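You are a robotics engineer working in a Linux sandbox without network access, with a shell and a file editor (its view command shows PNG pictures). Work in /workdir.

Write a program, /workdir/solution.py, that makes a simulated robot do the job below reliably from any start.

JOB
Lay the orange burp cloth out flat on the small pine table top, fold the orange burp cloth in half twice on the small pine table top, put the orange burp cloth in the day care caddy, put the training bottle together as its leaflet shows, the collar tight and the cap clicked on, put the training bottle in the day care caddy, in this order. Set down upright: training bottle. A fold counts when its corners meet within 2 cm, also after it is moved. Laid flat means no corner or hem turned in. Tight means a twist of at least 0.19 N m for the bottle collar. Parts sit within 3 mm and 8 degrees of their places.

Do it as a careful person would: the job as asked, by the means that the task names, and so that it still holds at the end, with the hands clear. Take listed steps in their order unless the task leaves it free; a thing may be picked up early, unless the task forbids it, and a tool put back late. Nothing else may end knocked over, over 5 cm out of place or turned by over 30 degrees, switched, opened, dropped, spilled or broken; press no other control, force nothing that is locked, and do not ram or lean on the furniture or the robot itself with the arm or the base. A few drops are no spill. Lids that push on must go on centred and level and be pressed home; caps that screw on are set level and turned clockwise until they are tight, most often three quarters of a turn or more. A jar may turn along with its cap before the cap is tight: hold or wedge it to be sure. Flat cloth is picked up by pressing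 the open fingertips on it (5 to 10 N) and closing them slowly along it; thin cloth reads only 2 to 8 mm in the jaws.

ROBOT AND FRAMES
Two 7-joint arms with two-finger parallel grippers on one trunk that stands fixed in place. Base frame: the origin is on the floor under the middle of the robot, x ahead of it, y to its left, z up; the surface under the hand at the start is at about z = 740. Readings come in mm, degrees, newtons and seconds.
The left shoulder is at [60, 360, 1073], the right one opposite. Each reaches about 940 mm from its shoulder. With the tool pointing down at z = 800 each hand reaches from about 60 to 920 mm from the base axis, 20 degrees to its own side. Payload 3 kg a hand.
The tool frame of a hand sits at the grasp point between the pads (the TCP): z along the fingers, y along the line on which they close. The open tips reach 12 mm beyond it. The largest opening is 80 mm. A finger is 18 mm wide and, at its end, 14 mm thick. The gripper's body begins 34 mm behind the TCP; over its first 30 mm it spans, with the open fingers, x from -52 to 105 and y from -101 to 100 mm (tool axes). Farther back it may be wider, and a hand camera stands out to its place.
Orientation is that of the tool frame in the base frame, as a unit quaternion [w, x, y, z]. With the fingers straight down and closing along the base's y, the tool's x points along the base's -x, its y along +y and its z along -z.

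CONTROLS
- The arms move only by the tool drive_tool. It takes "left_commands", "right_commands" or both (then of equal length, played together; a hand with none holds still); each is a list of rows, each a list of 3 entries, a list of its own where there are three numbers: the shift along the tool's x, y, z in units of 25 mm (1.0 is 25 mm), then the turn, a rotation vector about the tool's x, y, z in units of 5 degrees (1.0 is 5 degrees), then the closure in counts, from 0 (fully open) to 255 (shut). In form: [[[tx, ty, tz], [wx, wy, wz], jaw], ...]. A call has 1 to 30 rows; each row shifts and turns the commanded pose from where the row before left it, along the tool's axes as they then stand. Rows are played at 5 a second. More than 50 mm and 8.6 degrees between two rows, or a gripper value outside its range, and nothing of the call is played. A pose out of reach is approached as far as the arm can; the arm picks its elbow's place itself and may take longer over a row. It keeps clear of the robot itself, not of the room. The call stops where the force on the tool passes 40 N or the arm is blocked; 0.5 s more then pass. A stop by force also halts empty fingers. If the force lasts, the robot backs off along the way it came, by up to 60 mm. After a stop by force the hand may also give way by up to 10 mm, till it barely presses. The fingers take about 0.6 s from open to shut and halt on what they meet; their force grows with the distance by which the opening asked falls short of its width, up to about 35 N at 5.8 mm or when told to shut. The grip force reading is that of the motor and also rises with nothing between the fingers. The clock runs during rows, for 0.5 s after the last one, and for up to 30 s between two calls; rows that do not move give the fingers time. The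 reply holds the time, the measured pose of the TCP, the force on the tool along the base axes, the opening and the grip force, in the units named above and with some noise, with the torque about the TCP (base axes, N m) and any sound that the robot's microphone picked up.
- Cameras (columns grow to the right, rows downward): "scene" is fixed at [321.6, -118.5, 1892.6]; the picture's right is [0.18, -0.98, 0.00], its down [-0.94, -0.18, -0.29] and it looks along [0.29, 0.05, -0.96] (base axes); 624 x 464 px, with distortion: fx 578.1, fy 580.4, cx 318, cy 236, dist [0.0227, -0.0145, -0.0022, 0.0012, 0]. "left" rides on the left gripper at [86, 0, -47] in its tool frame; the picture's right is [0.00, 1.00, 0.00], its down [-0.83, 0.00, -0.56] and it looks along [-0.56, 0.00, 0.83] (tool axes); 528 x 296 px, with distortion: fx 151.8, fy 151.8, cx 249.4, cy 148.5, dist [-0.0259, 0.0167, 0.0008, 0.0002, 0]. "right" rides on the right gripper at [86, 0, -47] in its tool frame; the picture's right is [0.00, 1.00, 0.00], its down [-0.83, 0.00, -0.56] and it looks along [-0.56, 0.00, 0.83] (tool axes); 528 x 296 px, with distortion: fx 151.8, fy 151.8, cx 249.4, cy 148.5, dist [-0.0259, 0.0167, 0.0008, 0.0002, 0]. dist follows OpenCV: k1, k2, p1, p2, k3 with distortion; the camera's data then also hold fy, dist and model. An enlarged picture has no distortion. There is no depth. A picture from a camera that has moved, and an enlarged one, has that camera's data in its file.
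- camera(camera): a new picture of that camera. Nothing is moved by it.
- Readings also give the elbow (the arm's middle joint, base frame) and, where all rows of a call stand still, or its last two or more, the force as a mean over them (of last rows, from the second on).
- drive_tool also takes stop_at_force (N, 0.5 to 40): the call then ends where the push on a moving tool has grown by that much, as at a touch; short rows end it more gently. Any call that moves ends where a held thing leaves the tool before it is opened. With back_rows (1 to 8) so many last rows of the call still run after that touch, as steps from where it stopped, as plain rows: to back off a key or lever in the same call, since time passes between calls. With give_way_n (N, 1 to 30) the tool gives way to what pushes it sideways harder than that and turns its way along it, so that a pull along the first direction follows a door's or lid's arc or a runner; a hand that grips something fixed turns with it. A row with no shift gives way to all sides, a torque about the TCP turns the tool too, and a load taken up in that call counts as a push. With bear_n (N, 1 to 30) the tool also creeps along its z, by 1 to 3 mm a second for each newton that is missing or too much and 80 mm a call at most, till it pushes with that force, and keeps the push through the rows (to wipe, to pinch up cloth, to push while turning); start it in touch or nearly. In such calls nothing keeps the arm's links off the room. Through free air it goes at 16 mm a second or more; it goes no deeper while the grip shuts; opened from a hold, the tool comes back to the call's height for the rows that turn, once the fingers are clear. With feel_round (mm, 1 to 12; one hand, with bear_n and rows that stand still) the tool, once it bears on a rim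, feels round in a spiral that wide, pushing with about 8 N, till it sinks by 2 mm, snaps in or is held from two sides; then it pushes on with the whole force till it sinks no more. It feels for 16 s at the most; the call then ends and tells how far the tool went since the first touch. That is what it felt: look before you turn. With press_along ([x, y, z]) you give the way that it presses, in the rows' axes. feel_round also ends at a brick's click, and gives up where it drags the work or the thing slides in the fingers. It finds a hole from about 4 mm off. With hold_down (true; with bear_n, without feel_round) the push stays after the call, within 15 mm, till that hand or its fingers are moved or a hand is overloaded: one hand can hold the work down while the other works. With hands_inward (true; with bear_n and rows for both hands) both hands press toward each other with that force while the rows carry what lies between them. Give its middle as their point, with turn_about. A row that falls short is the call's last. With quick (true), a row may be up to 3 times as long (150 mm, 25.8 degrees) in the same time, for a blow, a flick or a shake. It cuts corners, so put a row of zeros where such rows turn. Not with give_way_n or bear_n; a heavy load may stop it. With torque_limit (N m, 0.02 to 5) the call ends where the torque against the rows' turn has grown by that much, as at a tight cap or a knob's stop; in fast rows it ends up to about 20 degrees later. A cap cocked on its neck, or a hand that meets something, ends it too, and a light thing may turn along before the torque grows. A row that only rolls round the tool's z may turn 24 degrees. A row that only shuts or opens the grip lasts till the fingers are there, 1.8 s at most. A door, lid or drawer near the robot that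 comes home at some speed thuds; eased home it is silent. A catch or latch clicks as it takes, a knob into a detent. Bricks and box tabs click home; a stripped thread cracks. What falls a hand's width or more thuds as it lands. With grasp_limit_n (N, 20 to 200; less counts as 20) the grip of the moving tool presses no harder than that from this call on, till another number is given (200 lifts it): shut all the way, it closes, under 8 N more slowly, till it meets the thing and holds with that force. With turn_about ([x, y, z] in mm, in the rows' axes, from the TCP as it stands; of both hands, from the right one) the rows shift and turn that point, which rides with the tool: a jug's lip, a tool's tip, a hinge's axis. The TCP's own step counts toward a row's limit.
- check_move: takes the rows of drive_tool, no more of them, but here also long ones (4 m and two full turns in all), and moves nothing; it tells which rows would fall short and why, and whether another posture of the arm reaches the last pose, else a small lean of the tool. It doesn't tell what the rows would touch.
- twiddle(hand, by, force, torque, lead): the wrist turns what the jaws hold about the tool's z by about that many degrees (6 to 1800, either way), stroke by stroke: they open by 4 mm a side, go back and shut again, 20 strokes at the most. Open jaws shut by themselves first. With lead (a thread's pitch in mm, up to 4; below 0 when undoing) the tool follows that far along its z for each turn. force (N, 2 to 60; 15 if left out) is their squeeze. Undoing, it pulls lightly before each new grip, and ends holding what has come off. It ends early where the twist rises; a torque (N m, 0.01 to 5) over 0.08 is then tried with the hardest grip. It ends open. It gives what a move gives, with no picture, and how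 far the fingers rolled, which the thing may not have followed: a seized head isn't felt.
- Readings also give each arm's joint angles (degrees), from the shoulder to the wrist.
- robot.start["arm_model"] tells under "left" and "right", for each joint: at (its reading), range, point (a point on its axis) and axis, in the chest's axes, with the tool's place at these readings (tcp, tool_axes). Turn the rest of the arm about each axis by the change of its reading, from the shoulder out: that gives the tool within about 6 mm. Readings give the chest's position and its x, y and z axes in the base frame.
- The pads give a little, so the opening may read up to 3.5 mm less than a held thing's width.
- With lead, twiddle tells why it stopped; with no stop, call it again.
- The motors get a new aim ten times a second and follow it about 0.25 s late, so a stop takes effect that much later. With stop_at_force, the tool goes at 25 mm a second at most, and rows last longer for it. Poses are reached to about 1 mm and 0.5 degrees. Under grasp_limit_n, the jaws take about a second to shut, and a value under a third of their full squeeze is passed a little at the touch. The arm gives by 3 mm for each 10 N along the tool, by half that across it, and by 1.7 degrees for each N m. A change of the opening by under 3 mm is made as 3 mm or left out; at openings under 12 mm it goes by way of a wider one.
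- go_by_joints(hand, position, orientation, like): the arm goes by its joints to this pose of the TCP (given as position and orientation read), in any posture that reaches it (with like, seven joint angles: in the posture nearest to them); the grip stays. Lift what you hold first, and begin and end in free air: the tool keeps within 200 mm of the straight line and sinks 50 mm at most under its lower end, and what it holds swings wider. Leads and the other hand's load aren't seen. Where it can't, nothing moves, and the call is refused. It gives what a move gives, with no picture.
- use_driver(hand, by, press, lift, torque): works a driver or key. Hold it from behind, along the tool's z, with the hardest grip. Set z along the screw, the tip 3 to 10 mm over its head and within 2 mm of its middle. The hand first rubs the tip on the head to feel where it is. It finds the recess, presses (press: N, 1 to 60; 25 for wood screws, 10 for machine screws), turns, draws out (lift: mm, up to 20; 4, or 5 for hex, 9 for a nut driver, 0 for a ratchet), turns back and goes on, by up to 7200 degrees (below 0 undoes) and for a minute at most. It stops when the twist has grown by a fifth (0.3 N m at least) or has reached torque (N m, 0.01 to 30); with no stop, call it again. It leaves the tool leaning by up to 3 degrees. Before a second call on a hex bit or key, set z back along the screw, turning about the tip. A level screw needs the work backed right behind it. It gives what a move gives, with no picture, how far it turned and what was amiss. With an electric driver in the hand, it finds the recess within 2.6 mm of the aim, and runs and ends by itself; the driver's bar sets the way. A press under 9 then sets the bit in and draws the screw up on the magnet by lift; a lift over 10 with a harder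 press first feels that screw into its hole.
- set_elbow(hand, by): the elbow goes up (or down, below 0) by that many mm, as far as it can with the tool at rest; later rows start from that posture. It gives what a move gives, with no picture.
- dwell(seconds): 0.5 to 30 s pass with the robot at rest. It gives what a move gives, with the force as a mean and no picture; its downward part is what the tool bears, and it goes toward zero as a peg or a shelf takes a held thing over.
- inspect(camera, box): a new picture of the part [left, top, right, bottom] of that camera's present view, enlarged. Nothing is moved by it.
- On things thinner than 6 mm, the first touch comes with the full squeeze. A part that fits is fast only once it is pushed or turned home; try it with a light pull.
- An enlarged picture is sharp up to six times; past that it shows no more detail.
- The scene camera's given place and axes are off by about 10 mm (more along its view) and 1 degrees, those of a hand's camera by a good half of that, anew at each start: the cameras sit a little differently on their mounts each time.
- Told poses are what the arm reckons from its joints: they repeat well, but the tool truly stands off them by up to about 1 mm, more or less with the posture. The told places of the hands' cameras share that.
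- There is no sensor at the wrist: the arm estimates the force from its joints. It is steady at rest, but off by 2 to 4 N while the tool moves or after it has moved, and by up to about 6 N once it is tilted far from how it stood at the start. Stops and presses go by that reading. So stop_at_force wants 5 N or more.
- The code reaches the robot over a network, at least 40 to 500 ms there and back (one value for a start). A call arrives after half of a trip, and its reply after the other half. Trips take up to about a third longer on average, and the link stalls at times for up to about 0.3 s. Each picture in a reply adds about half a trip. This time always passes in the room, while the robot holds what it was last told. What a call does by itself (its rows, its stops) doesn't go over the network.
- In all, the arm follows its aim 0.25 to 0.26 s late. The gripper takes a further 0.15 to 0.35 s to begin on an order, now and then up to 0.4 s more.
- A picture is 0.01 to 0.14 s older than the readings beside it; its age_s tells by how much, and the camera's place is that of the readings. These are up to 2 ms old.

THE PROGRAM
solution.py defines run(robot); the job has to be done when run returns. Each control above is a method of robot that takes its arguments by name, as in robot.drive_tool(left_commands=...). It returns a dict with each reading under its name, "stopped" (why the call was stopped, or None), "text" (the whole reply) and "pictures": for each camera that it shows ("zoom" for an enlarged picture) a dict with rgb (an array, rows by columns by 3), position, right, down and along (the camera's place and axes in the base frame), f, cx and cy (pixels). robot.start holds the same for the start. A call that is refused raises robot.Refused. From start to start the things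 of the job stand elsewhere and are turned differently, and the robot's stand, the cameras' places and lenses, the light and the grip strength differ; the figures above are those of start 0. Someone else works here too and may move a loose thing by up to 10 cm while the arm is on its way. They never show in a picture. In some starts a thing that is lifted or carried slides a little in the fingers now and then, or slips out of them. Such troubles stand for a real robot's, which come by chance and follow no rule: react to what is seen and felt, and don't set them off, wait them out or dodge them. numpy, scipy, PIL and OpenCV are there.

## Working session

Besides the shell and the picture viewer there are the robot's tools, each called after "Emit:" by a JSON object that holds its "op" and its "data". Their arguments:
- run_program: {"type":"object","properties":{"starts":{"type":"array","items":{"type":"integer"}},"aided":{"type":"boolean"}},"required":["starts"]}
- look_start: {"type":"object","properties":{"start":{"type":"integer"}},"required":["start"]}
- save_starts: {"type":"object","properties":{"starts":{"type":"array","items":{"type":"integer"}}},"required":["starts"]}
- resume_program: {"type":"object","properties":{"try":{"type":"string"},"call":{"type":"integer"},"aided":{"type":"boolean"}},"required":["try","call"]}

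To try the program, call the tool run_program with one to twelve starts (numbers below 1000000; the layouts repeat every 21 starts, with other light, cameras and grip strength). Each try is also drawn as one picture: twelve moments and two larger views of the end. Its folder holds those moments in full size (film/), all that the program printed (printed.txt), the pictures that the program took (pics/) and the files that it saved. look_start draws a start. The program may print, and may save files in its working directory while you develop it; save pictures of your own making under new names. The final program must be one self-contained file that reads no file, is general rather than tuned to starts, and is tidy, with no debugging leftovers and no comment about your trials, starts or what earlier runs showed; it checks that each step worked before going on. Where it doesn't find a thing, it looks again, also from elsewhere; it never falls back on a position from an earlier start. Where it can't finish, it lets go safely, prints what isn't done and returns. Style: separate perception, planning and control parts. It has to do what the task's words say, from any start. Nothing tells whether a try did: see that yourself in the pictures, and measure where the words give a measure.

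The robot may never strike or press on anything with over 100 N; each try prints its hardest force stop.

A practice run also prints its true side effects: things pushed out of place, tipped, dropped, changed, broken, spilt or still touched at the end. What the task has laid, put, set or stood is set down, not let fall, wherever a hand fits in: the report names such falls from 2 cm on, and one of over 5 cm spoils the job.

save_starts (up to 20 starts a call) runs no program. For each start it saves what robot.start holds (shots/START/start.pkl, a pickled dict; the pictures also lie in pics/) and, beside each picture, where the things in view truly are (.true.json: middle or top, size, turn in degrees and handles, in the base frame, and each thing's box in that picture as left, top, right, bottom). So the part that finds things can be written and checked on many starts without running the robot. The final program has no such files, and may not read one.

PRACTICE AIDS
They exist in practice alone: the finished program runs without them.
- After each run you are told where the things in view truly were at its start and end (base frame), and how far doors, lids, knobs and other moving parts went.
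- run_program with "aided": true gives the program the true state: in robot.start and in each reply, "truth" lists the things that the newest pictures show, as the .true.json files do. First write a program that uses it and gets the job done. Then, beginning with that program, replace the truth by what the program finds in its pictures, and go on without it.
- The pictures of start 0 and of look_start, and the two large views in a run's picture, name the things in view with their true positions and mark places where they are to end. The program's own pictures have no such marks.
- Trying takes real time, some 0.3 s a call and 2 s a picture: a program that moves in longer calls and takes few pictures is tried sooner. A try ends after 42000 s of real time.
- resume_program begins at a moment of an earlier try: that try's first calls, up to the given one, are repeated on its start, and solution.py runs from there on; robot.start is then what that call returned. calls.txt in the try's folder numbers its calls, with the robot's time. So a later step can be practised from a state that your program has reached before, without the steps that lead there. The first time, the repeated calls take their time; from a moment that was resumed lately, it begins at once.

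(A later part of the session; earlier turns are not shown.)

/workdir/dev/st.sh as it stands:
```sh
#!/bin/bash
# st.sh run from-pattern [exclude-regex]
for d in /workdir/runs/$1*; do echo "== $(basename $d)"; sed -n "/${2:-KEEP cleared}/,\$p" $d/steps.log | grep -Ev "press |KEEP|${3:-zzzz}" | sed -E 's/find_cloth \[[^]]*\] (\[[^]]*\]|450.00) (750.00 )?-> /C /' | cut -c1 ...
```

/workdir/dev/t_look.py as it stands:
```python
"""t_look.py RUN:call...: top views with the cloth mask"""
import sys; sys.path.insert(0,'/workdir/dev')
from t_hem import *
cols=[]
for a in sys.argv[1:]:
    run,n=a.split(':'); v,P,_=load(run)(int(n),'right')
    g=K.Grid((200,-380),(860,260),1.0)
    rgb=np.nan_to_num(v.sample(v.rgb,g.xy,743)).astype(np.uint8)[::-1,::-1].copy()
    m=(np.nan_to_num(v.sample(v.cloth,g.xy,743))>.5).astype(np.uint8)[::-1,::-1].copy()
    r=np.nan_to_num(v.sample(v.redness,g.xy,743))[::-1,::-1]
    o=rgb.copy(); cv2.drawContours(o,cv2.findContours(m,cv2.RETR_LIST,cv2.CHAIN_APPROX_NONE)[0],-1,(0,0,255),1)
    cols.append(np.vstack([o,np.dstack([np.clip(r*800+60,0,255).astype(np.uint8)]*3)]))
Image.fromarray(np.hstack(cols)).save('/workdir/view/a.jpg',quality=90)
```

Emit:
{"op": "run_program", "data": {"starts": [219,224,225,226,238,251,217,218,231,232,235,236], "aided": true}}

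```text
start 219: the program ran to its end; ended at 941 s after 577 calls; force stops 0; side effects: none; picture: runs/116_start219/film.png
truly, at the start (base frame, mm): orange burp cloth middle [661.0, -59.0, 751.0], its own corners [[574.0, -165.0, 741.0], [816.0, -212.0, 746.0], [749.0, 51.0, 741.0], [506.0, 93.0, 742.0]], 60% lying open; small pine table top top [760.0, -33.0, 740.0], turned 90.0 degrees; day caddy top [620.0, -345.0, 744.0], turned -90.0 degrees; training bottle middle [651.0, 219.0, 789.0], turned -147.0 degrees; name band middle [780.0, 233.0, 749.0], turned 75.0 degrees; handle ring middle [484.0, 297.0, 757.0], turned 98.0 degrees; air vent middle [543.0, 183.0, 751.0], turned 139.0 degrees; bottle nipple middle [569.0, 342.0, 758.0], turned -83.0 degrees; bottle collar middle [667.0, 343.0, 752.0], turned -113.0 degrees; travel cap middle [862.0, 368.0, 761.0], turned 97.0 degrees; day care caddy middle [620.0, -345.0, 770.0], turned -90.0 degrees; bottle leaflet middle [953.0, -88.0, 873.0], turned -101.0 degrees; lemon bar middle [550.0, 532.0, 754.0], turned -89.0 degrees
truly, at the end (base frame, mm): orange burp cloth middle [629.0, -342.0, 746.0], its own corners [[536.0, -283.0, 745.0], [535.0, -285.0, 745.0], [548.0, -279.0, 750.0], [533.0, -279.0, 750.0]], 27% lying open; small pine table top top [760.0, -33.0, 740.0], turned 90.0 degrees; day caddy top [620.0, -345.0, 744.0], turned -90.0 degrees; training bottle middle [496.0, -348.0, 793.0], turned 92.0 degrees; name band middle [495.0, -348.0, 758.0], turned -41.0 degrees; handle ring middle [496.0, -348.0, 839.0], turned -7.0 degrees; air vent middle [496.0, -347.0, 843.0], turned 14.0 degrees; bottle collar middle [496.0, -348.0, 842.0], turned 93.0 degrees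; travel cap middle [496.0, -348.0, 869.0], turned 88.0 degrees; day care caddy middle [620.0, -345.0, 770.0], turned -90.0 degrees; lemon bar middle [550.0, 532.0, 754.0], turned -89.0 degrees; fudge brownie middle [550.0, 608.0, 754.0], turned -87.0 degrees; small baking sheet middle [605.0, 570.0, 746.0], turned -90.0 degrees
The job is done.

start 224: the program ran to its end; ended at 863 s after 538 calls; force stops 0; side effects: none; picture: runs/116_start224/film.png
truly, at the start (base frame, mm): orange burp cloth middle [629.0, -56.0, 751.0], its own corners [[536.0, -158.0, 741.0], [773.0, -219.0, 746.0], [724.0, 48.0, 741.0], [485.0, 107.0, 742.0]], 61% lying open; small pine table top top [710.0, -82.0, 740.0], turned 90.0 degrees; day caddy top [570.0, -395.0, 744.0], turned -90.0 degrees; training bottle middle [846.0, 275.0, 789.0], turned 49.0 degrees; name band middle [564.0, 142.0, 749.0], turned 95.0 degrees; handle ring middle [457.0, 260.0, 757.0], turned -81.0 degrees; air vent middle [542.0, 219.0, 751.0], turned -109.0 degrees; bottle nipple middle [411.0, 132.0, 758.0], turned -76.0 degrees; bottle collar middle [728.0, 118.0, 752.0], turned 86.0 degrees; travel cap middle [735.0, 286.0, 761.0], turned 0.0 degrees; bottle leaflet middle [881.0, -146.0, 873.0], turned -92.0 degrees; day care caddy middle [570.0, -395.0, 770.0], turned -90.0 degrees
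truly, at the end (base frame, mm): orange burp cloth middle [582.0, -392.0, 746.0], its own corners [[488.0, -328.0, 745.0], [486.0, -330.0, 745.0], [498.0, -335.0, 748.0], [490.0, -332.0, 747.0]], 27% lying open; small pine table top top [710.0, -82.0, 740.0], turned 90.0 degrees; day caddy top [570.0, -395.0, 744.0], turned -90.0 degrees; training bottle middle [444.0, -397.0, 793.0], turned -41.0 degrees; name band middle [444.0, -397.0, 758.0], turned -10.0 degrees; handle ring middle [443.0, -397.0, 839.0], turned 178.0 degrees; air vent middle [443.0, -397.0, 843.0], turned 150.0 degrees; bottle collar middle [444.0, -397.0, 842.0], turned -44.0 degrees; travel cap middle [444.0, -397.0, 869.0], turned -59.0 degrees; day care caddy middle [570.0, -395.0, 770.0], turned -90.0 degrees; lemon bar middle [500.0, 483.0, 754.0], turned -89.0 degrees; fudge brownie middle [500.0, 558.0, 754.0], turned -87.0 degrees; small baking sheet middle [555.0, 520.0, 746.0], turned -90.0 degrees; chocolate chip blondie middle [610.0, 483.0, 754.0], turned -93.0 degrees; raspberry bar middle [610.0, 558.0, 754.0], turned -91.0 degrees
The job is done.

start 225: the program ran to its end; ended at 777 s after 531 calls; force stops 0; side effects: none; picture: runs/116_start225/film.png
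truly, at the start (base frame, mm): orange burp cloth middle [606.0, -103.0, 751.0], its own corners [[504.0, -196.0, 741.0], [737.0, -276.0, 746.0], [709.0, -6.0, 741.0], [475.0, 71.0, 742.0]], 59% lying open; small pine table top top [760.0, -83.0, 740.0], turned 90.0 degrees; day caddy top [620.0, -395.0, 744.0], turned -90.0 degrees; training bottle middle [621.0, 231.0, 789.0], turned 8.0 degrees; name band middle [774.0, 111.0, 749.0], turned 20.0 degrees; handle ring middle [488.0, 285.0, 757.0], turned -90.0 degrees; air vent middle [473.0, 146.0, 751.0], turned 128.0 degrees; bottle nipple middle [608.0, 147.0, 758.0], turned 151.0 degrees; bottle collar middle [636.0, 322.0, 752.0], turned -114.0 degrees; travel cap middle [807.0, 231.0, 761.0], turned -62.0 degrees; day care caddy middle [620.0, -395.0, 770.0], turned -90.0 degrees; chocolate chip blondie middle [660.0, 483.0, 754.0], turned -93.0 degrees; lemon bar middle [550.0, 483.0, 754.0], turned -89.0 degrees; small baking sheet middle [605.0, 520.0, 746.0], turned -90.0 degrees; raspberry bar middle [660.0, 558.0, 754.0], turned -91.0 degrees
truly, at the end (base frame, mm): orange burp cloth middle [636.0, -395.0, 747.0], its own corners [[547.0, -333.0, 746.0], [544.0, -332.0, 745.0], [553.0, -336.0, 749.0], [538.0, -333.0, 745.0]], 28% lying open; small pine table top top [760.0, -83.0, 740.0], turned 90.0 degrees; day caddy top [620.0, -395.0, 744.0], turned -90.0 degrees; training bottle middle [495.0, -396.0, 793.0], turned -92.0 degrees; name band middle [494.0, -396.0, 758.0], turned 178.0 degrees; handle ring middle [494.0, -396.0, 839.0], turned 178.0 degrees; air vent middle [494.0, -396.0, 843.0], turned 36.0 degrees; bottle nipple middle [494.0, -396.0, 863.0], turned 61.0 degrees; bottle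 collar middle [495.0, -396.0, 842.0], turned -13.0 degrees; travel cap middle [495.0, -396.0, 869.0], turned -146.0 degrees; day care caddy middle [620.0, -395.0, 770.0], turned -90.0 degrees; lemon bar middle [550.0, 483.0, 754.0], turned -89.0 degrees; fudge brownie middle [550.0, 558.0, 754.0], turned -87.0 degrees; small baking sheet middle [605.0, 520.0, 746.0], turned -90.0 degrees; chocolate chip blondie middle [660.0, 483.0, 754.0], turned -93.0 degrees
The job is done.

start 226: the program ran to its end; ended at 683 s after 372 calls; force stops 0; side effects: none; picture: runs/116_start226/film.png
truly, at the start (base frame, mm): orange burp cloth middle [563.0, -112.0, 751.0], its own corners [[468.0, -212.0, 741.0], [704.0, -277.0, 746.0], [660.0, -10.0, 741.0], [422.0, 53.0, 742.0]], 60% lying open; small pine table top top [710.0, -82.0, 740.0], turned 90.0 degrees; day caddy top [570.0, -395.0, 744.0], turned -90.0 degrees; training bottle middle [642.0, 142.0, 789.0], turned -60.0 degrees; name band middle [778.0, 101.0, 749.0], turned 35.0 degrees; handle ring middle [475.0, 240.0, 757.0], turned 166.0 degrees; air vent middle [464.0, 346.0, 751.0], turned 78.0 degrees; bottle nipple middle [476.0, 145.0, 758.0], turned 165.0 degrees; bottle collar middle [590.0, 269.0, 752.0], turned 18.0 degrees; travel cap middle [753.0, 310.0, 761.0], turned 30.0 degrees; day care caddy middle [570.0, -395.0, 770.0], turned -90.0 degrees; lemon bar middle [500.0, 483.0, 754.0], turned -89.0 degrees; chocolate chip blondie middle [610.0, 483.0, 754.0], turned -93.0 degrees; bottle leaflet middle [947.0, -118.0, 873.0], turned -87.0 degrees
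truly, at the end (base frame, mm): orange burp cloth middle [553.0, -62.0, 742.0], its own corners [[491.0, -254.0, 742.0], [494.0, -253.0, 741.0], [492.0, 124.0, 741.0], [484.0, 122.0, 741.0]], 50% lying open; small pine table top top [710.0, -82.0, 740.0], turned 90.0 degrees; day caddy top [570.0, -395.0, 744.0], turned -90.0 degrees; training bottle middle [747.0, 212.0, 789.0], turned -62.0 degrees; name band middle [778.0, 101.0, 749.0], turned 35.0 degrees; handle ring middle [475.0, 240.0, 757.0], turned 166.0 degrees; air vent middle [464.0, 346.0, 751.0], turned 78.0 degrees; bottle nipple middle [576.0, 172.0, 758.0], turned 162.0 degrees; bottle collar middle [590.0, 269.0, 752.0], turned 18.0 degrees; travel cap middle [753.0, 310.0, 761.0], turned 30.0 degrees; day care caddy middle [570.0, -395.0, 770.0], turned -90.0 degrees; lemon bar middle [500.0, 483.0, 754.0], turned -89.0 degrees; fudge brownie middle [500.0, 558.0, 754.0], turned -87.0 degrees; small baking sheet middle [555.0, 520.0, 746.0], turned -90.0 degrees; chocolate chip blondie middle [610.0, 483.0, 754.0], turned -93.0 degrees; raspberry bar middle [610.0, 558.0, 754.0], turned -91.0 degrees
truly, parts that move: brown pizza box inner wall turns from 90 (shut) to 0 (open) degrees: -0 at the start, -0 to -0 on the way, -0 at the end; brown pizza box wall top turns from 90 (shut) to 0 (open) degrees: -0 at the start, -0 to -0 on the way, -0 at the end
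Stopped: the corners of the fold do not meet.
Not done: fold the cloth in half twice; put the cloth in the caddy; put the bottle together; put the bottle in the caddy.

start 238: the program ran to its end; ended at 891 s after 583 calls; force stops 1, the hardest at 43 N; side effects: none; picture: runs/116_start238/film.png
truly, at the start (base frame, mm): orange burp cloth middle [543.0, -96.0, 751.0], its own corners [[462.0, -207.0, 741.0], [704.0, -242.0, 746.0], [626.0, 17.0, 741.0], [382.0, 50.0, 742.0]], 60% lying open; small pine table top top [710.0, -82.0, 740.0], turned 90.0 degrees; day caddy top [570.0, -395.0, 744.0], turned -90.0 degrees; training bottle middle [619.0, 233.0, 789.0], turned -97.0 degrees; name band middle [771.0, 39.0, 749.0], turned 101.0 degrees; handle ring middle [464.0, 280.0, 757.0], turned 34.0 degrees; air vent middle [587.0, 312.0, 751.0], turned -27.0 degrees; bottle nipple middle [442.0, 156.0, 758.0], turned -13.0 degrees; bottle collar middle [780.0, 288.0, 752.0], turned -25.0 degrees; travel cap middle [682.0, 316.0, 761.0], turned 10.0 degrees; lemon bar middle [500.0, 483.0, 754.0], turned -89.0 degrees; chocolate chip blondie middle [610.0, 483.0, 754.0], turned -93.0 degrees; small baking sheet middle [555.0, 520.0, 746.0], turned -90.0 degrees; fudge brownie middle [500.0, 558.0, 754.0], turned -87.0 degrees; raspberry bar middle [610.0, 558.0, 754.0], turned -91.0 degrees; day care caddy middle [570.0, -395.0, 770.0], turned -90.0 degrees
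truly, at the end (base frame, mm): orange burp cloth middle [585.0, -396.0, 747.0], its own corners [[497.0, -334.0, 745.0], [496.0, -336.0, 745.0], [499.0, -335.0, 748.0], [486.0, -331.0, 745.0]], 26% lying open; small pine table top top [710.0, -82.0, 740.0], turned 90.0 degrees; day caddy top [570.0, -395.0, 744.0], turned -90.0 degrees; training bottle middle [444.0, -395.0, 793.0], turned 171.0 degrees; name band middle [444.0, -396.0, 758.0], turned -51.0 degrees; handle ring middle [444.0, -395.0, 839.0], turned -1.0 degrees; bottle nipple middle [445.0, -395.0, 863.0], turned -112.0 degrees; bottle collar middle [444.0, -395.0, 842.0], turned -66.0 degrees; travel cap middle [444.0, -395.0, 869.0], turned -43.0 degrees; day care caddy middle [570.0, -395.0, 770.0], turned -90.0 degrees; lemon bar middle [500.0, 483.0, 754.0], turned -89.0 degrees; fudge brownie middle [500.0, 558.0, 754.0], turned -87.0 degrees; small baking sheet middle [555.0, 520.0, 746.0], turned -90.0 degrees; chocolate chip blondie middle [610.0, 483.0, 754.0], turned -93.0 degrees; raspberry bar middle [610.0, 558.0, 754.0], turned -91.0 degrees
truly, parts that move: brown pizza box inner wall turns from 90 (shut) to 0 (open) degrees: -0 at the start, -0 to -0 on the way, -0 at the end; brown pizza box left front ear turns from 90 (shut) to 0 (open) degrees: -0 at the start, -0 to -0 on the way, -0 at the end; brown pizza box wall top turns from 90 (shut) to 0 (open) degrees: -0 at the start, -0 to -0 on the way, -0 at the end; brown pizza box front wall turns from 90 (shut) to 0 (open) degrees: -0 at the start, -0 to -0 on the way, -0 at the end; brown pizza box right front ear turns from 90 (shut) to 0 (open) degrees: -0 at the start, -0 to -0 on the way, -0 at the end
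The job is done.

start 251: the program ran to its end; ended at 884 s after 491 calls; force stops 0; side effects: none; picture: runs/116_start251/film.png
truly, at the start (base frame, mm): orange burp cloth middle [495.0, -149.0, 751.0], its own corners [[394.0, -242.0, 741.0], [629.0, -319.0, 744.0], [597.0, -52.0, 741.0], [361.0, 22.0, 742.0]], 61% lying open; small pine table top top [660.0, -132.0, 740.0], turned 90.0 degrees; day caddy top [520.0, -445.0, 744.0], turned -90.0 degrees; training bottle middle [530.0, 114.0, 789.0], turned 40.0 degrees; name band middle [636.0, 302.0, 749.0], turned -3.0 degrees; handle ring middle [411.0, 173.0, 757.0], turned 125.0 degrees; air vent middle [464.0, 328.0, 751.0], turned 32.0 degrees; bottle nipple middle [535.0, 223.0, 758.0], turned 61.0 degrees; bottle collar middle [640.0, 193.0, 752.0], turned 113.0 degrees; travel cap middle [796.0, 252.0, 761.0], turned 17.0 degrees; day care caddy middle [520.0, -445.0, 770.0], turned -90.0 degrees; lemon bar middle [450.0, 433.0, 754.0], turned -89.0 degrees; chocolate chip blondie middle [560.0, 433.0, 754.0], turned -93.0 degrees; bottle leaflet middle [848.0, -186.0, 873.0], turned -99.0 degrees; small baking sheet middle [505.0, 470.0, 746.0], turned -90.0 degrees; fudge brownie middle [450.0, 508.0, 754.0], turned -87.0 degrees
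truly, at the end (base frame, mm): orange burp cloth middle [531.0, -441.0, 747.0], its own corners [[439.0, -379.0, 745.0], [438.0, -384.0, 745.0], [448.0, -381.0, 749.0], [433.0, -379.0, 747.0]], 27% lying open; small pine table top top [660.0, -132.0, 740.0], turned 90.0 degrees; day caddy top [520.0, -445.0, 744.0], turned -90.0 degrees; training bottle middle [395.0, -449.0, 793.0], turned -51.0 degrees; name band middle [395.0, -448.0, 758.0], turned 94.0 degrees; handle ring middle [395.0, -448.0, 839.0], turned 3.0 degrees; bottle collar middle [395.0, -449.0, 842.0], turned 0.0 degrees; travel cap middle [395.0, -449.0, 869.0], turned -35.0 degrees; lemon bar middle [450.0, 433.0, 754.0], turned -89.0 degrees; day care caddy middle [520.0, -445.0, 770.0], turned -90.0 degrees; fudge brownie middle [450.0, 508.0, 754.0], turned -87.0 degrees; small baking sheet middle [505.0, 470.0, 746.0], turned -90.0 degrees; chocolate chip blondie middle [560.0, 433.0, 754.0], turned -93.0 degrees; raspberry bar middle [560.0, 508.0, 754.0], turned -91.0 degrees; bottle leaflet middle [848.0, -186.0, 873.0], turned -99.0 degrees; brown pizza box inner wall middle [510.0, 641.0, 741.0], turned to -0.0 degrees (shut 90.0, open 0.0)
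truly, parts that move: brown pizza box inner wall turns from 90 (shut) to 0 (open) degrees: -0 at the start, -0 to -0 on the way, -0 at the end
The job is done.

start 217: the program ran to its end; ended at 919 s after 580 calls; force stops 0; side effects: none; picture: runs/116_start217/film.png
truly, at the start (base frame, mm): orange burp cloth middle [543.0, -96.0, 751.0], its own corners [[462.0, -207.0, 741.0], [704.0, -242.0, 746.0], [626.0, 17.0, 741.0], [382.0, 50.0, 742.0]], 60% lying open; small pine table top top [710.0, -82.0, 740.0], turned 90.0 degrees; day caddy top [570.0, -395.0, 744.0], turned -90.0 degrees; training bottle middle [619.0, 233.0, 789.0], turned -97.0 degrees; name band middle [771.0, 39.0, 749.0], turned 101.0 degrees; handle ring middle [464.0, 280.0, 757.0], turned 34.0 degrees; air vent middle [587.0, 312.0, 751.0], turned -27.0 degrees; bottle nipple middle [442.0, 156.0, 758.0], turned -13.0 degrees; bottle collar middle [780.0, 288.0, 752.0], turned -25.0 degrees; travel cap middle [682.0, 316.0, 761.0], turned 10.0 degrees; chocolate chip blondie middle [610.0, 483.0, 754.0], turned -93.0 degrees; day care caddy middle [570.0, -395.0, 770.0], turned -90.0 degrees; lemon bar middle [500.0, 483.0, 754.0], turned -89.0 degrees; small baking sheet middle [555.0, 520.0, 746.0], turned -90.0 degrees; raspberry bar middle [610.0, 558.0, 754.0], turned -91.0 degrees; bottle leaflet middle [941.0, -113.0, 873.0], turned -92.0 degrees
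truly, at the end (base frame, mm): orange burp cloth middle [583.0, -391.0, 747.0], its own corners [[492.0, -325.0, 745.0], [492.0, -333.0, 745.0], [499.0, -333.0, 749.0], [485.0, -332.0, 746.0]], 26% lying open; small pine table top top [710.0, -82.0, 740.0], turned 90.0 degrees; day caddy top [570.0, -395.0, 744.0], turned -90.0 degrees; training bottle middle [446.0, -399.0, 793.0], turned 167.0 degrees; name band middle [446.0, -399.0, 758.0], turned -52.0 degrees; handle ring middle [445.0, -399.0, 839.0], turned -3.0 degrees; bottle nipple middle [445.0, -400.0, 863.0], turned -113.0 degrees; bottle collar middle [446.0, -399.0, 842.0], turned -67.0 degrees; travel cap middle [446.0, -399.0, 869.0], turned -44.0 degrees; day care caddy middle [570.0, -395.0, 770.0], turned -90.0 degrees; lemon bar middle [500.0, 483.0, 754.0], turned -89.0 degrees; fudge brownie middle [500.0, 558.0, 754.0], turned -87.0 degrees; small baking sheet middle [555.0, 520.0, 746.0], turned -90.0 degrees; chocolate chip blondie middle [610.0, 483.0, 754.0], turned -93.0 degrees; raspberry bar middle [610.0, 558.0, 754.0], turned -91.0 degrees
The job is done.

start 218: the program ran to its end; ended at 908 s after 569 calls; force stops 0; side effects: none; picture: runs/116_start218/film.png
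truly, at the start (base frame, mm): orange burp cloth middle [720.0, -158.0, 751.0], its own corners [[638.0, -267.0, 741.0], [879.0, -307.0, 746.0], [805.0, -46.0, 741.0], [561.0, -10.0, 742.0]], 60% lying open; small pine table top top [810.0, -133.0, 740.0], turned 90.0 degrees; day caddy top [670.0, -445.0, 744.0], turned -90.0 degrees; training bottle middle [792.0, 252.0, 789.0], turned -177.0 degrees; name band middle [716.0, 108.0, 749.0], turned 138.0 degrees; handle ring middle [508.0, 159.0, 757.0], turned -93.0 degrees; air vent middle [554.0, 281.0, 751.0], turned 30.0 degrees; bottle nipple middle [613.0, 128.0, 758.0], turned 6.0 degrees; bottle collar middle [646.0, 210.0, 752.0], turned -45.0 degrees; travel cap middle [815.0, 132.0, 761.0], turned 134.0 degrees; day care caddy middle [670.0, -445.0, 770.0], turned -90.0 degrees; lemon bar middle [600.0, 432.0, 754.0], turned -89.0 degrees; chocolate chip blondie middle [710.0, 432.0, 754.0], turned -93.0 degrees; bottle leaflet middle [995.0, -149.0, 873.0], turned -94.0 degrees; small baking sheet middle [655.0, 470.0, 746.0], turned -90.0 degrees
truly, at the end (base frame, mm): orange burp cloth middle [679.0, -440.0, 746.0], its own corners [[583.0, -379.0, 745.0], [583.0, -378.0, 745.0], [594.0, -387.0, 748.0], [586.0, -385.0, 747.0]], 27% lying open; small pine table top top [810.0, -133.0, 740.0], turned 90.0 degrees; day caddy top [670.0, -445.0, 744.0], turned -90.0 degrees; training bottle middle [546.0, -448.0, 793.0], turned 113.0 degrees; name band middle [546.0, -447.0, 758.0], turned 0.0 degrees; handle ring middle [546.0, -447.0, 839.0], turned -178.0 degrees; bottle nipple middle [546.0, -448.0, 863.0], turned -49.0 degrees; bottle collar middle [546.0, -448.0, 842.0], turned -130.0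 degrees; travel cap middle [546.0, -448.0, 869.0], turned 104.0 degrees; day care caddy middle [670.0, -445.0, 770.0], turned -90.0 degrees; lemon bar middle [600.0, 432.0, 754.0], turned -89.0 degrees; fudge brownie middle [600.0, 507.0, 754.0], turned -87.0 degrees; small baking sheet middle [655.0, 470.0, 746.0], turned -90.0 degrees
The job is done.

start 231: the program ran to its end; ended at 836 s after 526 calls; force stops 0; side effects: none; picture: runs/116_start231/film.png
truly, at the start (base frame, mm): orange burp cloth middle [529.0, -68.0, 751.0], its own corners [[441.0, -174.0, 741.0], [679.0, -225.0, 745.0], [620.0, 39.0, 741.0], [379.0, 89.0, 742.0]], 60% lying open; small pine table top top [710.0, -83.0, 740.0], turned 90.0 degrees; day caddy top [570.0, -395.0, 744.0], turned -90.0 degrees; training bottle middle [588.0, 118.0, 789.0], turned 34.0 degrees; name band middle [740.0, 122.0, 749.0], turned 53.0 degrees; handle ring middle [458.0, 171.0, 757.0], turned 69.0 degrees; air vent middle [418.0, 339.0, 751.0], turned -42.0 degrees; bottle nipple middle [567.0, 296.0, 758.0], turned 58.0 degrees; bottle collar middle [659.0, 233.0, 752.0], turned 110.0 degrees; travel cap middle [829.0, 279.0, 761.0], turned -152.0 degrees; day care caddy middle [570.0, -395.0, 770.0], turned -90.0 degrees; chocolate chip blondie middle [610.0, 483.0, 754.0], turned -93.0 degrees; lemon bar middle [500.0, 483.0, 754.0], turned -89.0 degrees; small baking sheet middle [555.0, 520.0, 746.0], turned -90.0 degrees; bottle leaflet middle [922.0, -22.0, 873.0], turned -92.0 degrees
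truly, at the end (base frame, mm): orange burp cloth middle [585.0, -392.0, 747.0], its own corners [[491.0, -331.0, 746.0], [493.0, -334.0, 745.0], [496.0, -337.0, 749.0], [491.0, -331.0, 748.0]], 28% lying open; small pine table top top [710.0, -83.0, 740.0], turned 90.0 degrees; day caddy top [570.0, -395.0, 744.0], turned -90.0 degrees; training bottle middle [445.0, -398.0, 793.0], turned -60.0 degrees; name band middle [445.0, -399.0, 758.0], turned -97.0 degrees; handle ring middle [445.0, -399.0, 839.0], turned -5.0 degrees; bottle collar middle [445.0, -398.0, 842.0], turned -15.0 degrees; travel cap middle [445.0, -398.0, 870.0], turned 154.0 degrees; day care caddy middle [570.0, -395.0, 770.0], turned -90.0 degrees; lemon bar middle [500.0, 483.0, 754.0], turned -89.0 degrees; fudge brownie middle [500.0, 558.0, 754.0], turned -87.0 degrees; small baking sheet middle [555.0, 520.0, 746.0], turned -90.0 degrees; chocolate chip blondie middle [610.0, 483.0, 754.0], turned -93.0 degrees; raspberry bar middle [610.0, 558.0, 754.0], turned -91.0 degrees
The job is done.

start 232: the program ran to its end; ended at 803 s after 539 calls; force stops 0; side effects: none; picture: runs/116_start232/film.png
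truly, at the start (base frame, mm): orange burp cloth middle [664.0, -87.0, 751.0], its own corners [[559.0, -175.0, 741.0], [785.0, -267.0, 745.0], [772.0, 3.0, 741.0], [542.0, 93.0, 742.0]], 60% lying open; small pine table top top [760.0, -82.0, 740.0], turned 90.0 degrees; day caddy top [620.0, -395.0, 744.0], turned -90.0 degrees; training bottle middle [644.0, 123.0, 789.0], turned -90.0 degrees; name band middle [821.0, 211.0, 749.0], turned -139.0 degrees; handle ring middle [440.0, 296.0, 757.0], turned -94.0 degrees; air vent middle [556.0, 187.0, 751.0], turned -126.0 degrees; bottle nipple middle [464.0, 176.0, 758.0], turned -54.0 degrees; bottle collar middle [561.0, 299.0, 752.0], turned -146.0 degrees; travel cap middle [712.0, 297.0, 761.0], turned -85.0 degrees; chocolate chip blondie middle [660.0, 483.0, 754.0], turned -93.0 degrees; lemon bar middle [550.0, 483.0, 754.0], turned -89.0 degrees; day care caddy middle [620.0, -395.0, 770.0], turned -90.0 degrees; small baking sheet middle [605.0, 520.0, 746.0], turned -90.0 degrees; raspberry bar middle [660.0, 558.0, 754.0], turned -91.0 degrees; fudge brownie middle [550.0, 558.0, 754.0], turned -87.0 degrees
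truly, at the end (base frame, mm): orange burp cloth middle [632.0, -396.0, 747.0], its own corners [[544.0, -331.0, 745.0], [544.0, -333.0, 745.0], [547.0, -335.0, 749.0], [535.0, -333.0, 746.0]], 27% lying open; small pine table top top [760.0, -82.0, 740.0], turned 90.0 degrees; day caddy top [620.0, -395.0, 744.0], turned -90.0 degrees; training bottle middle [508.0, -1.0, 789.0], turned -98.0 degrees; name band middle [508.0, -2.0, 754.0], turned -127.0 degrees; handle ring middle [441.0, 297.0, 757.0], turned 152.0 degrees; air vent middle [556.0, 187.0, 751.0], turned -126.0 degrees; bottle nipple middle [464.0, 176.0, 758.0], turned -54.0 degrees; bottle collar middle [561.0, 299.0, 752.0], turned -146.0 degrees; travel cap middle [712.0, 297.0, 761.0], turned -85.0 degrees; day care caddy middle [620.0, -395.0, 770.0], turned -90.0 degrees; lemon bar middle [550.0, 483.0, 754.0], turned -89.0 degrees; fudge brownie middle [550.0, 558.0, 754.0], turned -87.0 degrees; small baking sheet middle [605.0, 520.0, 746.0], turned -90.0 degrees; chocolate chip blondie middle [660.0, 483.0, 754.0], turned -93.0 degrees
Stopped: the handle ring could not be put on the bottle.
Not done: put the bottle together; put the bottle in the caddy.

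start 235: the program ran to its end; ended at 875 s after 576 calls; force stops 0; side effects: none; picture: runs/116_start235/film.png
truly, at the start (base frame, mm): orange burp cloth middle [623.0, -40.0, 751.0], its own corners [[555.0, -160.0, 741.0], [800.0, -166.0, 746.0], [693.0, 82.0, 741.0], [446.0, 86.0, 742.0]], 61% lying open; small pine table top top [760.0, -32.0, 740.0], turned 90.0 degrees; day caddy top [620.0, -345.0, 744.0], turned -90.0 degrees; training bottle middle [842.0, 304.0, 789.0], turned -81.0 degrees; name band middle [763.0, 166.0, 749.0], turned 35.0 degrees; handle ring middle [642.0, 328.0, 757.0], turned -68.0 degrees; air vent middle [482.0, 307.0, 751.0], turned 101.0 degrees; bottle nipple middle [440.0, 165.0, 758.0], turned -83.0 degrees; bottle collar middle [658.0, 170.0, 752.0], turned 126.0 degrees; travel cap middle [746.0, 332.0, 761.0], turned -84.0 degrees; day care caddy middle [620.0, -345.0, 770.0], turned -90.0 degrees; lemon bar middle [550.0, 533.0, 754.0], turned -89.0 degrees; chocolate chip blondie middle [660.0, 533.0, 754.0], turned -93.0 degrees; small baking sheet middle [605.0, 570.0, 746.0], turned -90.0 degrees; fudge brownie middle [550.0, 608.0, 754.0], turned -87.0 degrees
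truly, at the end (base frame, mm): orange burp cloth middle [632.0, -344.0, 746.0], its own corners [[543.0, -276.0, 746.0], [543.0, -277.0, 745.0], [555.0, -282.0, 750.0], [538.0, -280.0, 749.0]], 27% lying open; small pine table top top [760.0, -32.0, 740.0], turned 90.0 degrees; day caddy top [620.0, -345.0, 744.0], turned -90.0 degrees; training bottle middle [496.0, -346.0, 793.0], turned -148.0 degrees; name band middle [496.0, -346.0, 758.0], turned -22.0 degrees; handle ring middle [496.0, -346.0, 839.0], turned -178.0 degrees; bottle nipple middle [496.0, -346.0, 863.0], turned -146.0 degrees; bottle collar middle [496.0, -346.0, 842.0], turned 33.0 degrees; travel cap middle [496.0, -346.0, 869.0], turned -103.0 degrees; day care caddy middle [620.0, -345.0, 770.0], turned -90.0 degrees; lemon bar middle [550.0, 533.0, 754.0], turned -89.0 degrees; fudge brownie middle [550.0, 608.0, 754.0], turned -87.0 degrees; small baking sheet middle [605.0, 570.0, 746.0], turned -90.0 degrees
The job is done.

start 236: the program ran to its end; ended at 325 s after 210 calls; force stops 0; side effects: none; picture: runs/116_start236/film.png
truly, at the start (base frame, mm): orange burp cloth middle [485.0, -97.0, 751.0], its own corners [[389.0, -194.0, 741.0], [624.0, -265.0, 746.0], [583.0, 4.0, 741.0], [345.0, 69.0, 742.0]], 61% lying open; small pine table top top [610.0, -82.0, 740.0], turned 90.0 degrees; day caddy top [470.0, -395.0, 744.0], turned -90.0 degrees; training bottle middle [489.0, 293.0, 789.0], turned 127.0 degrees; name band middle [617.0, 69.0, 749.0], turned -101.0 degrees; handle ring middle [346.0, 198.0, 757.0], turned -93.0 degrees; air vent middle [348.0, 321.0, 751.0], turned 83.0 degrees; bottle nipple middle [476.0, 174.0, 758.0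], turned 34.0 degrees; bottle collar middle [698.0, 290.0, 752.0], turned -43.0 degrees; travel cap middle [695.0, 205.0, 761.0], turned -86.0 degrees; day care caddy middle [470.0, -395.0, 770.0], turned -90.0 degrees; bottle leaflet middle [849.0, 17.0, 873.0], turned -88.0 degrees; chocolate chip blondie middle [510.0, 483.0, 754.0], turned -93.0 degrees; lemon bar middle [400.0, 483.0, 754.0], turned -89.0 degrees; small baking sheet middle [455.0, 520.0, 746.0], turned -90.0 degrees; raspberry bar middle [510.0, 558.0, 754.0], turned -91.0 degrees
truly, at the end (base frame, mm): orange burp cloth middle [423.0, -115.0, 742.0], its own corners [[612.0, -179.0, 741.0], [613.0, -176.0, 741.0], [241.0, -175.0, 741.0], [242.0, -180.0, 740.0]], 52% lying open; small pine table top top [610.0, -82.0, 740.0], turned 90.0 degrees; day caddy top [470.0, -395.0, 744.0], turned -90.0 degrees; training bottle middle [489.0, 293.0, 789.0], turned 127.0 degrees; name band middle [595.0, 180.0, 749.0], turned -13.0 degrees; handle ring middle [346.0, 198.0, 757.0], turned -93.0 degrees; air vent middle [348.0, 321.0, 751.0], turned 83.0 degrees; bottle nipple middle [476.0, 174.0, 758.0], turned 34.0 degrees; bottle collar middle [698.0, 290.0, 752.0], turned -43.0 degrees; travel cap middle [695.0, 205.0, 761.0], turned -86.0 degrees; lemon bar middle [400.0, 483.0, 754.0], turned -89.0 degrees; chocolate chip blondie middle [510.0, 483.0, 754.0], turned -93.0 degrees; small baking sheet middle [455.0, 520.0, 746.0], turned -90.0 degrees; fudge brownie middle [400.0, 558.0, 754.0], turned -87.0 degrees; day care caddy middle [470.0, -395.0, 770.0], turned -90.0 degrees; raspberry bar middle [510.0, 558.0, 754.0], turned -91.0 degrees
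Stopped: a hand did not get where it was sent (out of reach).
Not done: fold the cloth in half twice; put the cloth in the caddy; put the bottle together; put the bottle in the caddy.
```

```bash
cd /workdir; dev/st.sh 116_start226 "KEEP cleared" "find_pale|find_front" | cut -c1-175 | tail -42; echo; dev/st.sh 116_start232 "fit name band" "find_handles|plan_low" | cut -c1-170 | head -22; tail -5 runs/116_start236/steps.log | cut -c1-200; grep -n "out of reach" runs/116_start236/calls.log | cut -c1-420
```

```text
== 116_start226
67 C 0.610 Box[ 566.2 -114.3][367.5 250.5]-17.0 [[471,-209],[706,-279],[660,-15],[427,51]] TRUE [[468,-212,741],[704,-277,746],[660,-10,741],[422,53,742]] top 776 0.6 gaps [24
68 C 0.608 Box[ 565.1 -112.5][364.6 251.8]-16.4 [[470,-209],[705,-279],[660,-10],[425,52]] TRUE [[468,-212,741],[704,-277,746],[660,-10,741],[422,53,742]] top 776 0.6 gaps [24
89 C None TRUE [[468,-212,741],[724,-249,741],[678,121,741],[404,91,741]] top 768 0.89 gaps [259, 276, 467]
92 C 0.872 Box[568.3 -78.1][275.2 376.2]7.6 [[470,-210],[720,-246],[675,115],[410,90]] TRUE [[468,-212,741],[724,-249,741],[678,121,741],[404,91,741]] top 768 0.89 gaps [259, 
93 C 0.881 Box[569.6 -77.4][274.9 380.5]8.1 [[469,-209],[724,-248],[678,118],[408,91]] TRUE [[468,-212,741],[724,-249,741],[678,121,741],[404,91,741]] top 768 0.89 gaps [259, 
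117 C 0.950 Box[548.7 -67.5][283.5 375.4]1.0 [[412,-251],[686,-251],[673,121],[404,101]] TRUE [[409,-253,741],[685,-254,741],[674,123,741],[401,103,741]] top 754 0.95 gaps [27
141 C 0.977 Box[545.8 -64.1][282.5 377.6]0.5 [[407,-246],[677,-252],[677,120],[404,122]] TRUE [[406,-249,741],[678,-252,741],[677,122,741],[400,122,741]] top 746 0.97 gaps [27
141 lay_flat -> None
155 C 0.966 Box[544.3 -65.2][281. 376.]0.0 [[410,-247],[676,-252],[675,116],[406,121]] TRUE [[406,-249,741],[678,-252,741],[677,122,741],[400,122,741]] top 746 0.97 gaps [272,
156 C 0.977 Box[545.3 -64.7][281.1 379.9]0.6 [[408,-246],[679,-252],[678,120],[406,123]] TRUE [[406,-249,741],[678,-252,741],[677,122,741],[400,122,741]] top 746 0.97 gaps [27
156 lay_flat -> None
170 pinch 48.00 -> True
171 pinched_evenly left 0.00 -> True
172 pinched_evenly right 0.00 -> False
182 C 0.959 Box[545.1 -65.3][281.5 376.5]0.2 [[407,-240],[676,-252],[677,112],[408,114]] TRUE [[402,-243,741],[678,-253,741],[678,118,741],[400,116,741]] top 750 0.97 gaps [27
183 C 0.979 Box[545.9 -64.2][283.5 380.4]0.2 [[405,-238],[680,-254],[680,116],[405,116]] TRUE [[402,-243,741],[678,-253,741],[678,118,741],[400,116,741]] top 750 0.97 gaps [27
206 C 0.994 Box[544.5 -62.6][283.  383.8]0.3 [[406,-251],[677,-254],[675,119],[403,116]] TRUE [[404,-252,741],[678,-253,741],[674,123,741],[400,117,741]] top 747 0.98 gaps [27
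206 lay_flat -> None
220 pinch 48.00 -> True
221 pinched_evenly left 1.50 -> True
222 pinched_evenly right 1.50 -> False
232 C 0.965 Box[538.8 -61.8][278.6 381.4]1.4 [[406,-245],[677,-248],[663,117],[399,113]] TRUE [[403,-252,741],[677,-250,741],[665,125,741],[390,114,741]] top 749 0.98 gaps [27
233 C 0.987 Box[539.3 -62.1][280.9 383.4]1.7 [[405,-248],[678,-249],[667,123],[396,114]] TRUE [[403,-252,741],[677,-250,741],[665,125,741],[390,114,741]] top 749 0.98 gaps [27
257 C 0.993 Box[540.8 -61.9][282.5 380.8]1.1 [[405,-250],[675,-249],[672,120],[397,115]] TRUE [[403,-253,741],[677,-250,741],[672,123,741],[393,116,741]] top 749 1.0 gaps [274
257 lay_flat -> None
271 pinch 48.00 -> True
272 pinched_evenly left 3.00 -> True
273 pinched_evenly right 3.00 -> False
283 C 0.984 Box[534.6 -63.1][280.7 382. ]0.2 [[396,-244],[665,-252],[667,117],[396,115]] TRUE [[394,-249,741],[667,-255,741],[669,121,741],[389,116,741]] top 748 0.99 gaps [27
284 C 0.996 Box[535.2 -62.9][281.2 384.9]0.3 [[397,-246],[667,-255],[672,118],[395,116]] TRUE [[394,-249,741],[667,-255,741],[669,121,741],[389,116,741]] top 748 0.99 gaps [27
307 C 0.997 Box[538.9 -64.3][280.5 387.6]1.1 [[403,-251],[664,-256],[673,119],[396,117]] TRUE [[402,-253,741],[667,-256,741],[672,123,741],[392,119,741]] top 751 0.99 gaps [26
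330 C 1.005 Box[542.7 -58.7][282.5 386. ]0.5 [[405,-251],[679,-249],[673,120],[402,121]] TRUE [[404,-254,741],[679,-249,741],[672,123,741],[398,121,741]] top 749 1.0 gaps [275
330 lay_flat -> None
344 pinch 48.00 -> True
345 pinched_evenly left 4.50 -> True
346 pinched_evenly right 4.50 -> True
364 C 0.510 Box[556.5 -58.9][142.2 392.1]1.1 [[492,-253],[628,-253],[623,138],[487,121]] TRUE [[491,-254,742],[494,-253,741],[492,124,741],[484,122,741]] top 757 0.5 gaps [3, 
364 ! fold_once the corners of the fold do not meet
364 > let_go
372 let_go -> None

== 116_start232
400 fit name band -> None
403 find_upright ((handle ring 740.00)) [420.3 277. ] [461.3 318. ] -> ([438.8 296.3] 0.76) (err [-1.2  0.3] tz 740.00 tilt 0)
403 hover_over left handle ring (0) -> [438.8 296.3 753.5  55.6   0.    0. ]
407 take left handle ring (0) -> [438.8 296.3 753.5  55.6   0.    0. ]
412 find_upright ((name band 744.00)) [486.  -21.5] [527.   19.5] -> ([506.3  -2. ] 0.37) (err [ 1.3 -1. ] tz 745.00 tilt 0)
412 find_upright ((handle ring 859.70)) [482.5 -25.5] [531.5  23.5] 2.00 -> ([506.8  -1.8] 0.72) (err [0.8 0.2] tz 859.00 tilt 0)
412 offset_in_hand handle ring -> 0.35
412 bring_over_bottle handle ring -84.02 -> [506.3  -2.  873.5 -84.    0.    0. ]
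415 lower_onto_bottle handle ring [506.3  -2.  873.5 -84.    0.    0. ] -> False
423 set_down handle ring [438.8 296.3] 0.00 30.40 -> None
427 find_upright ((name band 744.00)) [486.3 -22. ] [527.3  19. ] -> ([506.8  -2. ] 0.37) (err [0.8 0. ] tz 745.00 tilt 0)
427 look_from_above -84.04 ->
430 find_upright ((handle ring 740.00)) [418.8 276.3] [459.8 317.3] -> ([438.8 295.8] 0.73) (err [-0.2 -0.2] tz 740.00 tilt 0)
430 hover_over left handle ring (0) -> [438.8 295.8 753.5 -24.5   0.   -0. ]
434 take left handle ring (0) -> [438.8 295.8 753.5 -24.5   0.   -0. ]
438 find_upright ((name band 744.00)) [486.8 -22. ] [527.8  19. ] -> ([507.   -2.2] 0.38) (err [ 1.  -0.2] tz 745.00 tilt 0)
438 find_upright ((handle ring 860.30)) [482.9 -25.5] [531.9  23.5] 2.00 -> ([506.6  -1.5] 0.63) (err [-0.4  0.5] tz 859.00 tilt 1)
438 offset_in_hand handle ring -> 0.25
438 bring_over_bottle handle ring -84.01 -> [507.   -2.2 873.5 -84.    0.    0. ]
441 lower_onto_bottle handle ring [507.   -2.2 873.5 -84.    0.    0. ] -> False
449 set_down handle ring [438.8 295.8] 0.00 200.55 -> None
198 turn_to_edge 90.00 14.00 -> 12.10
201 ! scoop 250.12 -123.77 a hand did not get where it was sent (out of reach)
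201 ! fold_again a hand did not get where it was sent (out of reach)
201 > let_go
210 let_go -> None
250:199 314.8 drive_tool  r[5] [244.2, -120.1, 893.4] F[0.0, 0.4, -1.1] Tz-0.1 w80.0 g0.2 E[106, -454, 1381] J[87, -28, -38, 174, -72, 38, 24] ['right hand out of reach, approached as far as the arm can: row 5 (row 5: joint 4 at its end (1 is at the shoulder); short by 5.0 m', "right joints allow a turn about the tool's z of: [90.0, -10.0]"]
251:200 315.7 drive_tool  r[1] [244.1, -119.8, 893.6] F[0.1, 0.9, -0.3] Tz-0.13 w80.0 g0.0 E[105, -453, 1383] J[87, -28, -38, 174, -72, 38, 24] ["right hand out of reach, approached as far as the arm can: row 1 (row 1: the arm would meet the robot's body; short by 4.0 mm and ", "right joints allow a turn about the tool's z of: [90.0, -10.0]"]
252:201 316.5 drive_tool  r[1] [244.1, -119.8, 893.6] F[-0.1, 1.0, -0.3] Tz-0.14 w80.0 g0.1 E[105, -453, 1383] J[87, -28, -38, 174, -72, 38, 24] ["right hand out of reach, approached as far as the arm can: row 1 (row 1: the arm would meet the robot's body; short by 4.0 mm and ", "right joints allow a turn about the tool's z of: [90.0, -10.0]"]
253:# ! scoop 250.12 -123.77 a hand did not get where it was sent (out of reach)
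254:# ! fold_again a hand did not get where it was sent (out of reach)
260:206 321.3 drive_tool  r[2] [244.3, -119.7, 897.4] F[-1.4, 0.8, -0.6] Tz-0.2 w80.0 g0.0 E[111, -462, 1377] J[90, -30, -40, 174, -72, 40, 23] ["right hand out of reach, approached as far as the arm can: row 2 (row 2: the arm would meet the robot's body; short by 5.0 mm and ", "right joints allow a turn about the tool's z of: [90.0, 0.0]"]
261:207 322.2 drive_tool  r[3] [244.3, -119.7, 897.3] F[-1.3, 0.7, -0.8] Tz-0.2 w80.0 g0.1 E[111, -462, 1377] J[90, -30, -40, 174, -72, 40, 23] ["right hand out of reach, approached as far as the arm can: row 1 (row 1: the arm would meet the robot's body; short by 28.0 mm and", "right joints allow a turn about the tool's z of: [90.0, 0.0]"]
262:208 323.1 drive_tool  r[2] [244.3, -119.7, 897.3] F[-1.2, 0.6, -0.7] Tz-0.19 w80.0 g0.1 E[111, -462, 1377] J[90, -30, -40, 174, -72, 40, 23] ["right hand out of reach, approached as far as the arm can: row 1 (row 1: the arm would meet the robot's body; short by 26.0 mm and", "right joints allow a turn about the tool's z of: [90.0, 0.0]"]
263:209 324.0 drive_tool  r[2] [244.3, -119.7, 897.3] F[-1.2, 0.7, -0.7] Tz-0.2 w80.0 g0.0 E[111, -462, 1377] J[90, -30, -40, 174, -72, 40, 23] ["right hand out of reach, approached as far as the arm can: row 1 (row 1: the arm would meet the robot's body; short by 26.0 mm and", "right joints allow a turn about the tool's z of: [90.0, 0.0]"]
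264:210 324.9 drive_tool  r[2] [244.3, -119.7, 897.3] F[-1.2, 0.7, -0.7] Tz-0.2 w80.0 g0.0 E[111, -462, 1377] J[90, -30, -40, 174, -72, 40, 23] ["right hand out of reach, approached as far as the arm can: row 1 (row 1: the arm would meet the robot's body; short by 26.0 mm and", "right joints allow a turn about the tool's z of: [90.0, 0.0]"]
```

```bash
cd /workdir; grep -E "^(41[2-6]|43[89]|44[0-2]) " runs/116_start232/calls.log | cut -c1-150;  dev/st.sh 116_start232 "fit name band" "find_handles|plan_low" | grep -E "lower_onto|handle ring 8"|cut -c1-150; grep -E "^(19[0-9]) " runs/116_start236/calls.log | cut -c1-170; grep "find_pale" runs/116_start226/steps.log | awk '{printf "%s ", $NF} NR%4==0{print ""}'; python dev/t_look.py 116_start226:364 116_start226:330
```

```text
412 None inspect {'camera': 'left', 'box': [110, 85, 419, 259]} 
413 622.9 drive_tool  l[2] [505.7, -2.3, 857.4] F[0.0, 1.8, 0.7] Tz-0.01 w58.9 g17.7 E[250, 281, 1326] ["left joints allow a turn about the tool's z o
414 624.4 drive_tool {'stop_at_force': 7.0} l[6] [506.0, -2.9, 849.5] F[-2.1, 2.2, -1.2] Tz0.05 w59.1 g18.3 E[254, 279, 1322] ["left joints allow a tu
415 626.2 drive_tool {'stop_at_force': 6.0} l[13] [505.8, -2.9, 845.1] F[-0.4, 1.9, 1.1] Tz0.32 w59.1 g18.3 E[257, 278, 1320] ["left joints allow a tu
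416 627.2 drive_tool  l[2] [505.5, -2.1, 854.9] F[1.0, -0.5, -2.1] Tz-0.01 w59.1 g18.0 E[252, 279, 1324] ["left joints allow a turn about the tool's z
438 None inspect {'camera': 'left', 'box': [110, 85, 419, 259]} 
439 659.5 drive_tool  l[3] [506.7, -1.8, 857.4] F[0.7, 2.0, 0.0] Tz0.24 w58.2 g17.9 E[260, 294, 1322] ["left joints allow a turn about the tool's z of
440 660.9 drive_tool {'stop_at_force': 7.0} l[6] [506.8, -2.0, 851.8] F[-1.4, 0.9, 0.1] Tz0.28 w58.1 g17.9 E[264, 293, 1318] ["left joints allow a tur
441 662.2 drive_tool {'stop_at_force': 6.0} l[14] [506.8, -2.5, 850.7] F[-0.2, 1.0, -0.5] Tz-0.04 w58.0 g17.5 E[264, 291, 1319] ["left joints allow a 
442 663.2 drive_tool  l[2] [506.3, -1.7, 861.1] F[-1.0, 1.0, -2.0] Tz0.08 w58.0 g17.2 E[258, 294, 1324] ["left joints allow a turn about the tool's z 
412 find_upright ((handle ring 859.70)) [482.5 -25.5] [531.5  23.5] 2.00 -> ([506.8  -1.8] 0.72) (err [0.8 0.2] tz 859.00 tilt 0)
415 lower_onto_bottle handle ring [506.3  -2.  873.5 -84.    0.    0. ] -> False
438 find_upright ((handle ring 860.30)) [482.9 -25.5] [531.9  23.5] 2.00 -> ([506.6  -1.5] 0.63) (err [-0.4  0.5] tz 859.00 tilt 1)
441 lower_onto_bottle handle ring [507.   -2.2 873.5 -84.    0.    0. ] -> False
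464 find_upright ((handle ring 860.60)) [482.6 -25.6] [531.6  23.4] 2.00 -> ([506.9  -2.1] 0.66) (err [-0.1 -0.1] tz 861.00 tilt 0)
467 lower_onto_bottle handle ring [506.5  -2.2 873.5 -84.    0.    0. ] -> False
490 find_upright ((handle ring 860.10)) [483.7 -25.4] [532.7  23.6] 2.00 -> ([507.9  -1.9] 0.72) (err [-0.1  1.1] tz 859.00 tilt 0)
493 lower_onto_bottle handle ring [507.   -2.2 873.5 -84.    0.    0. ] -> False
518 find_upright ((handle ring 859.80)) [483.3 -26.8] [532.3  22.2] 2.00 -> ([507.6  -3.1] 0.71) (err [ 0.6 -0.1] tz 860.00 tilt 0)
521 lower_onto_bottle handle ring [507.8  -2.5 873.5 -84.    0.    0. ] -> False
190 302.4 drive_tool  r[3] [421.3, -110.6, 944.6] F[-1.2, -0.1, -1.4] Tz-0.27 w80.0 g0.1 E[101, -343, 1395] J[50, -7, -16, 148, -3, 39, 42] ["right joints allow a turn ab
191 303.8 go_by_joints {'hand': 'right'} r[0] [421.4, -110.5, 944.9] F[-0.4, 0.1, 0.0] Tz-0.19 w80.0 g0.1 E[97, -338, 1397] J[40, -7, -5, 148, -1, 39, 41] 
192 307.4 drive_tool  r[15] [421.3, -47.8, 943.6] F[1.2, -0.8, -1.4] Tz-0.06 w80.0 g0.0 E[144, -275, 1376] J[44, 7, 2, 128, -18, 62, -33] ["right joints allow a turn abou
193 308.3 drive_tool  r[1] [421.0, -48.0, 944.8] F[0.8, 0.4, -1.3] Tz-0.09 w80.0 g0.1 E[143, -276, 1377] J[44, 6, 2, 129, -17, 62, -34] ["right joints allow a turn about 
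194 None inspect {'camera': 'right', 'box': [93, 21, 390, 187]} 
195 310.1 drive_tool  r[4] [269.5, -49.9, 944.7] F[1.6, 0.5, -2.1] Tz-0.13 w80.0 g0.0 E[73, -321, 1397] J[50, -8, 10, 146, -11, 62, -23] ["right joints allow a turn about
196 311.4 go_by_joints {'hand': 'right'} r[0] [269.5, -49.7, 944.8] F[0.1, -0.3, -1.7] Tz-0.13 w80.0 g0.1 E[82, -326, 1397] J[64, -8, -4, 145, -12, 62, -22] 
197 312.4 drive_tool  r[2] [269.5, -49.6, 894.1] F[0.7, -0.6, -1.3] Tz0.02 w80.0 g0.0 E[99, -292, 1389] J[63, -1, -3, 147, -14, 54, -20] ["right joints allow a turn about
198 None inspect {'camera': 'right', 'box': [84, 1, 429, 195]} 
199 314.8 drive_tool  r[5] [244.2, -120.1, 893.4] F[0.0, 0.4, -1.1] Tz-0.1 w80.0 g0.2 E[106, -454, 1381] J[87, -28, -38, 174, -72, 38, 24] ['right hand out of reach, appr
115.25 118.15 114.42 43.99 
113.98 117.16 47.89 47.08 
113.22 119.23 39.43 39.16 
113.82 119.03 111.56 120.87 
```

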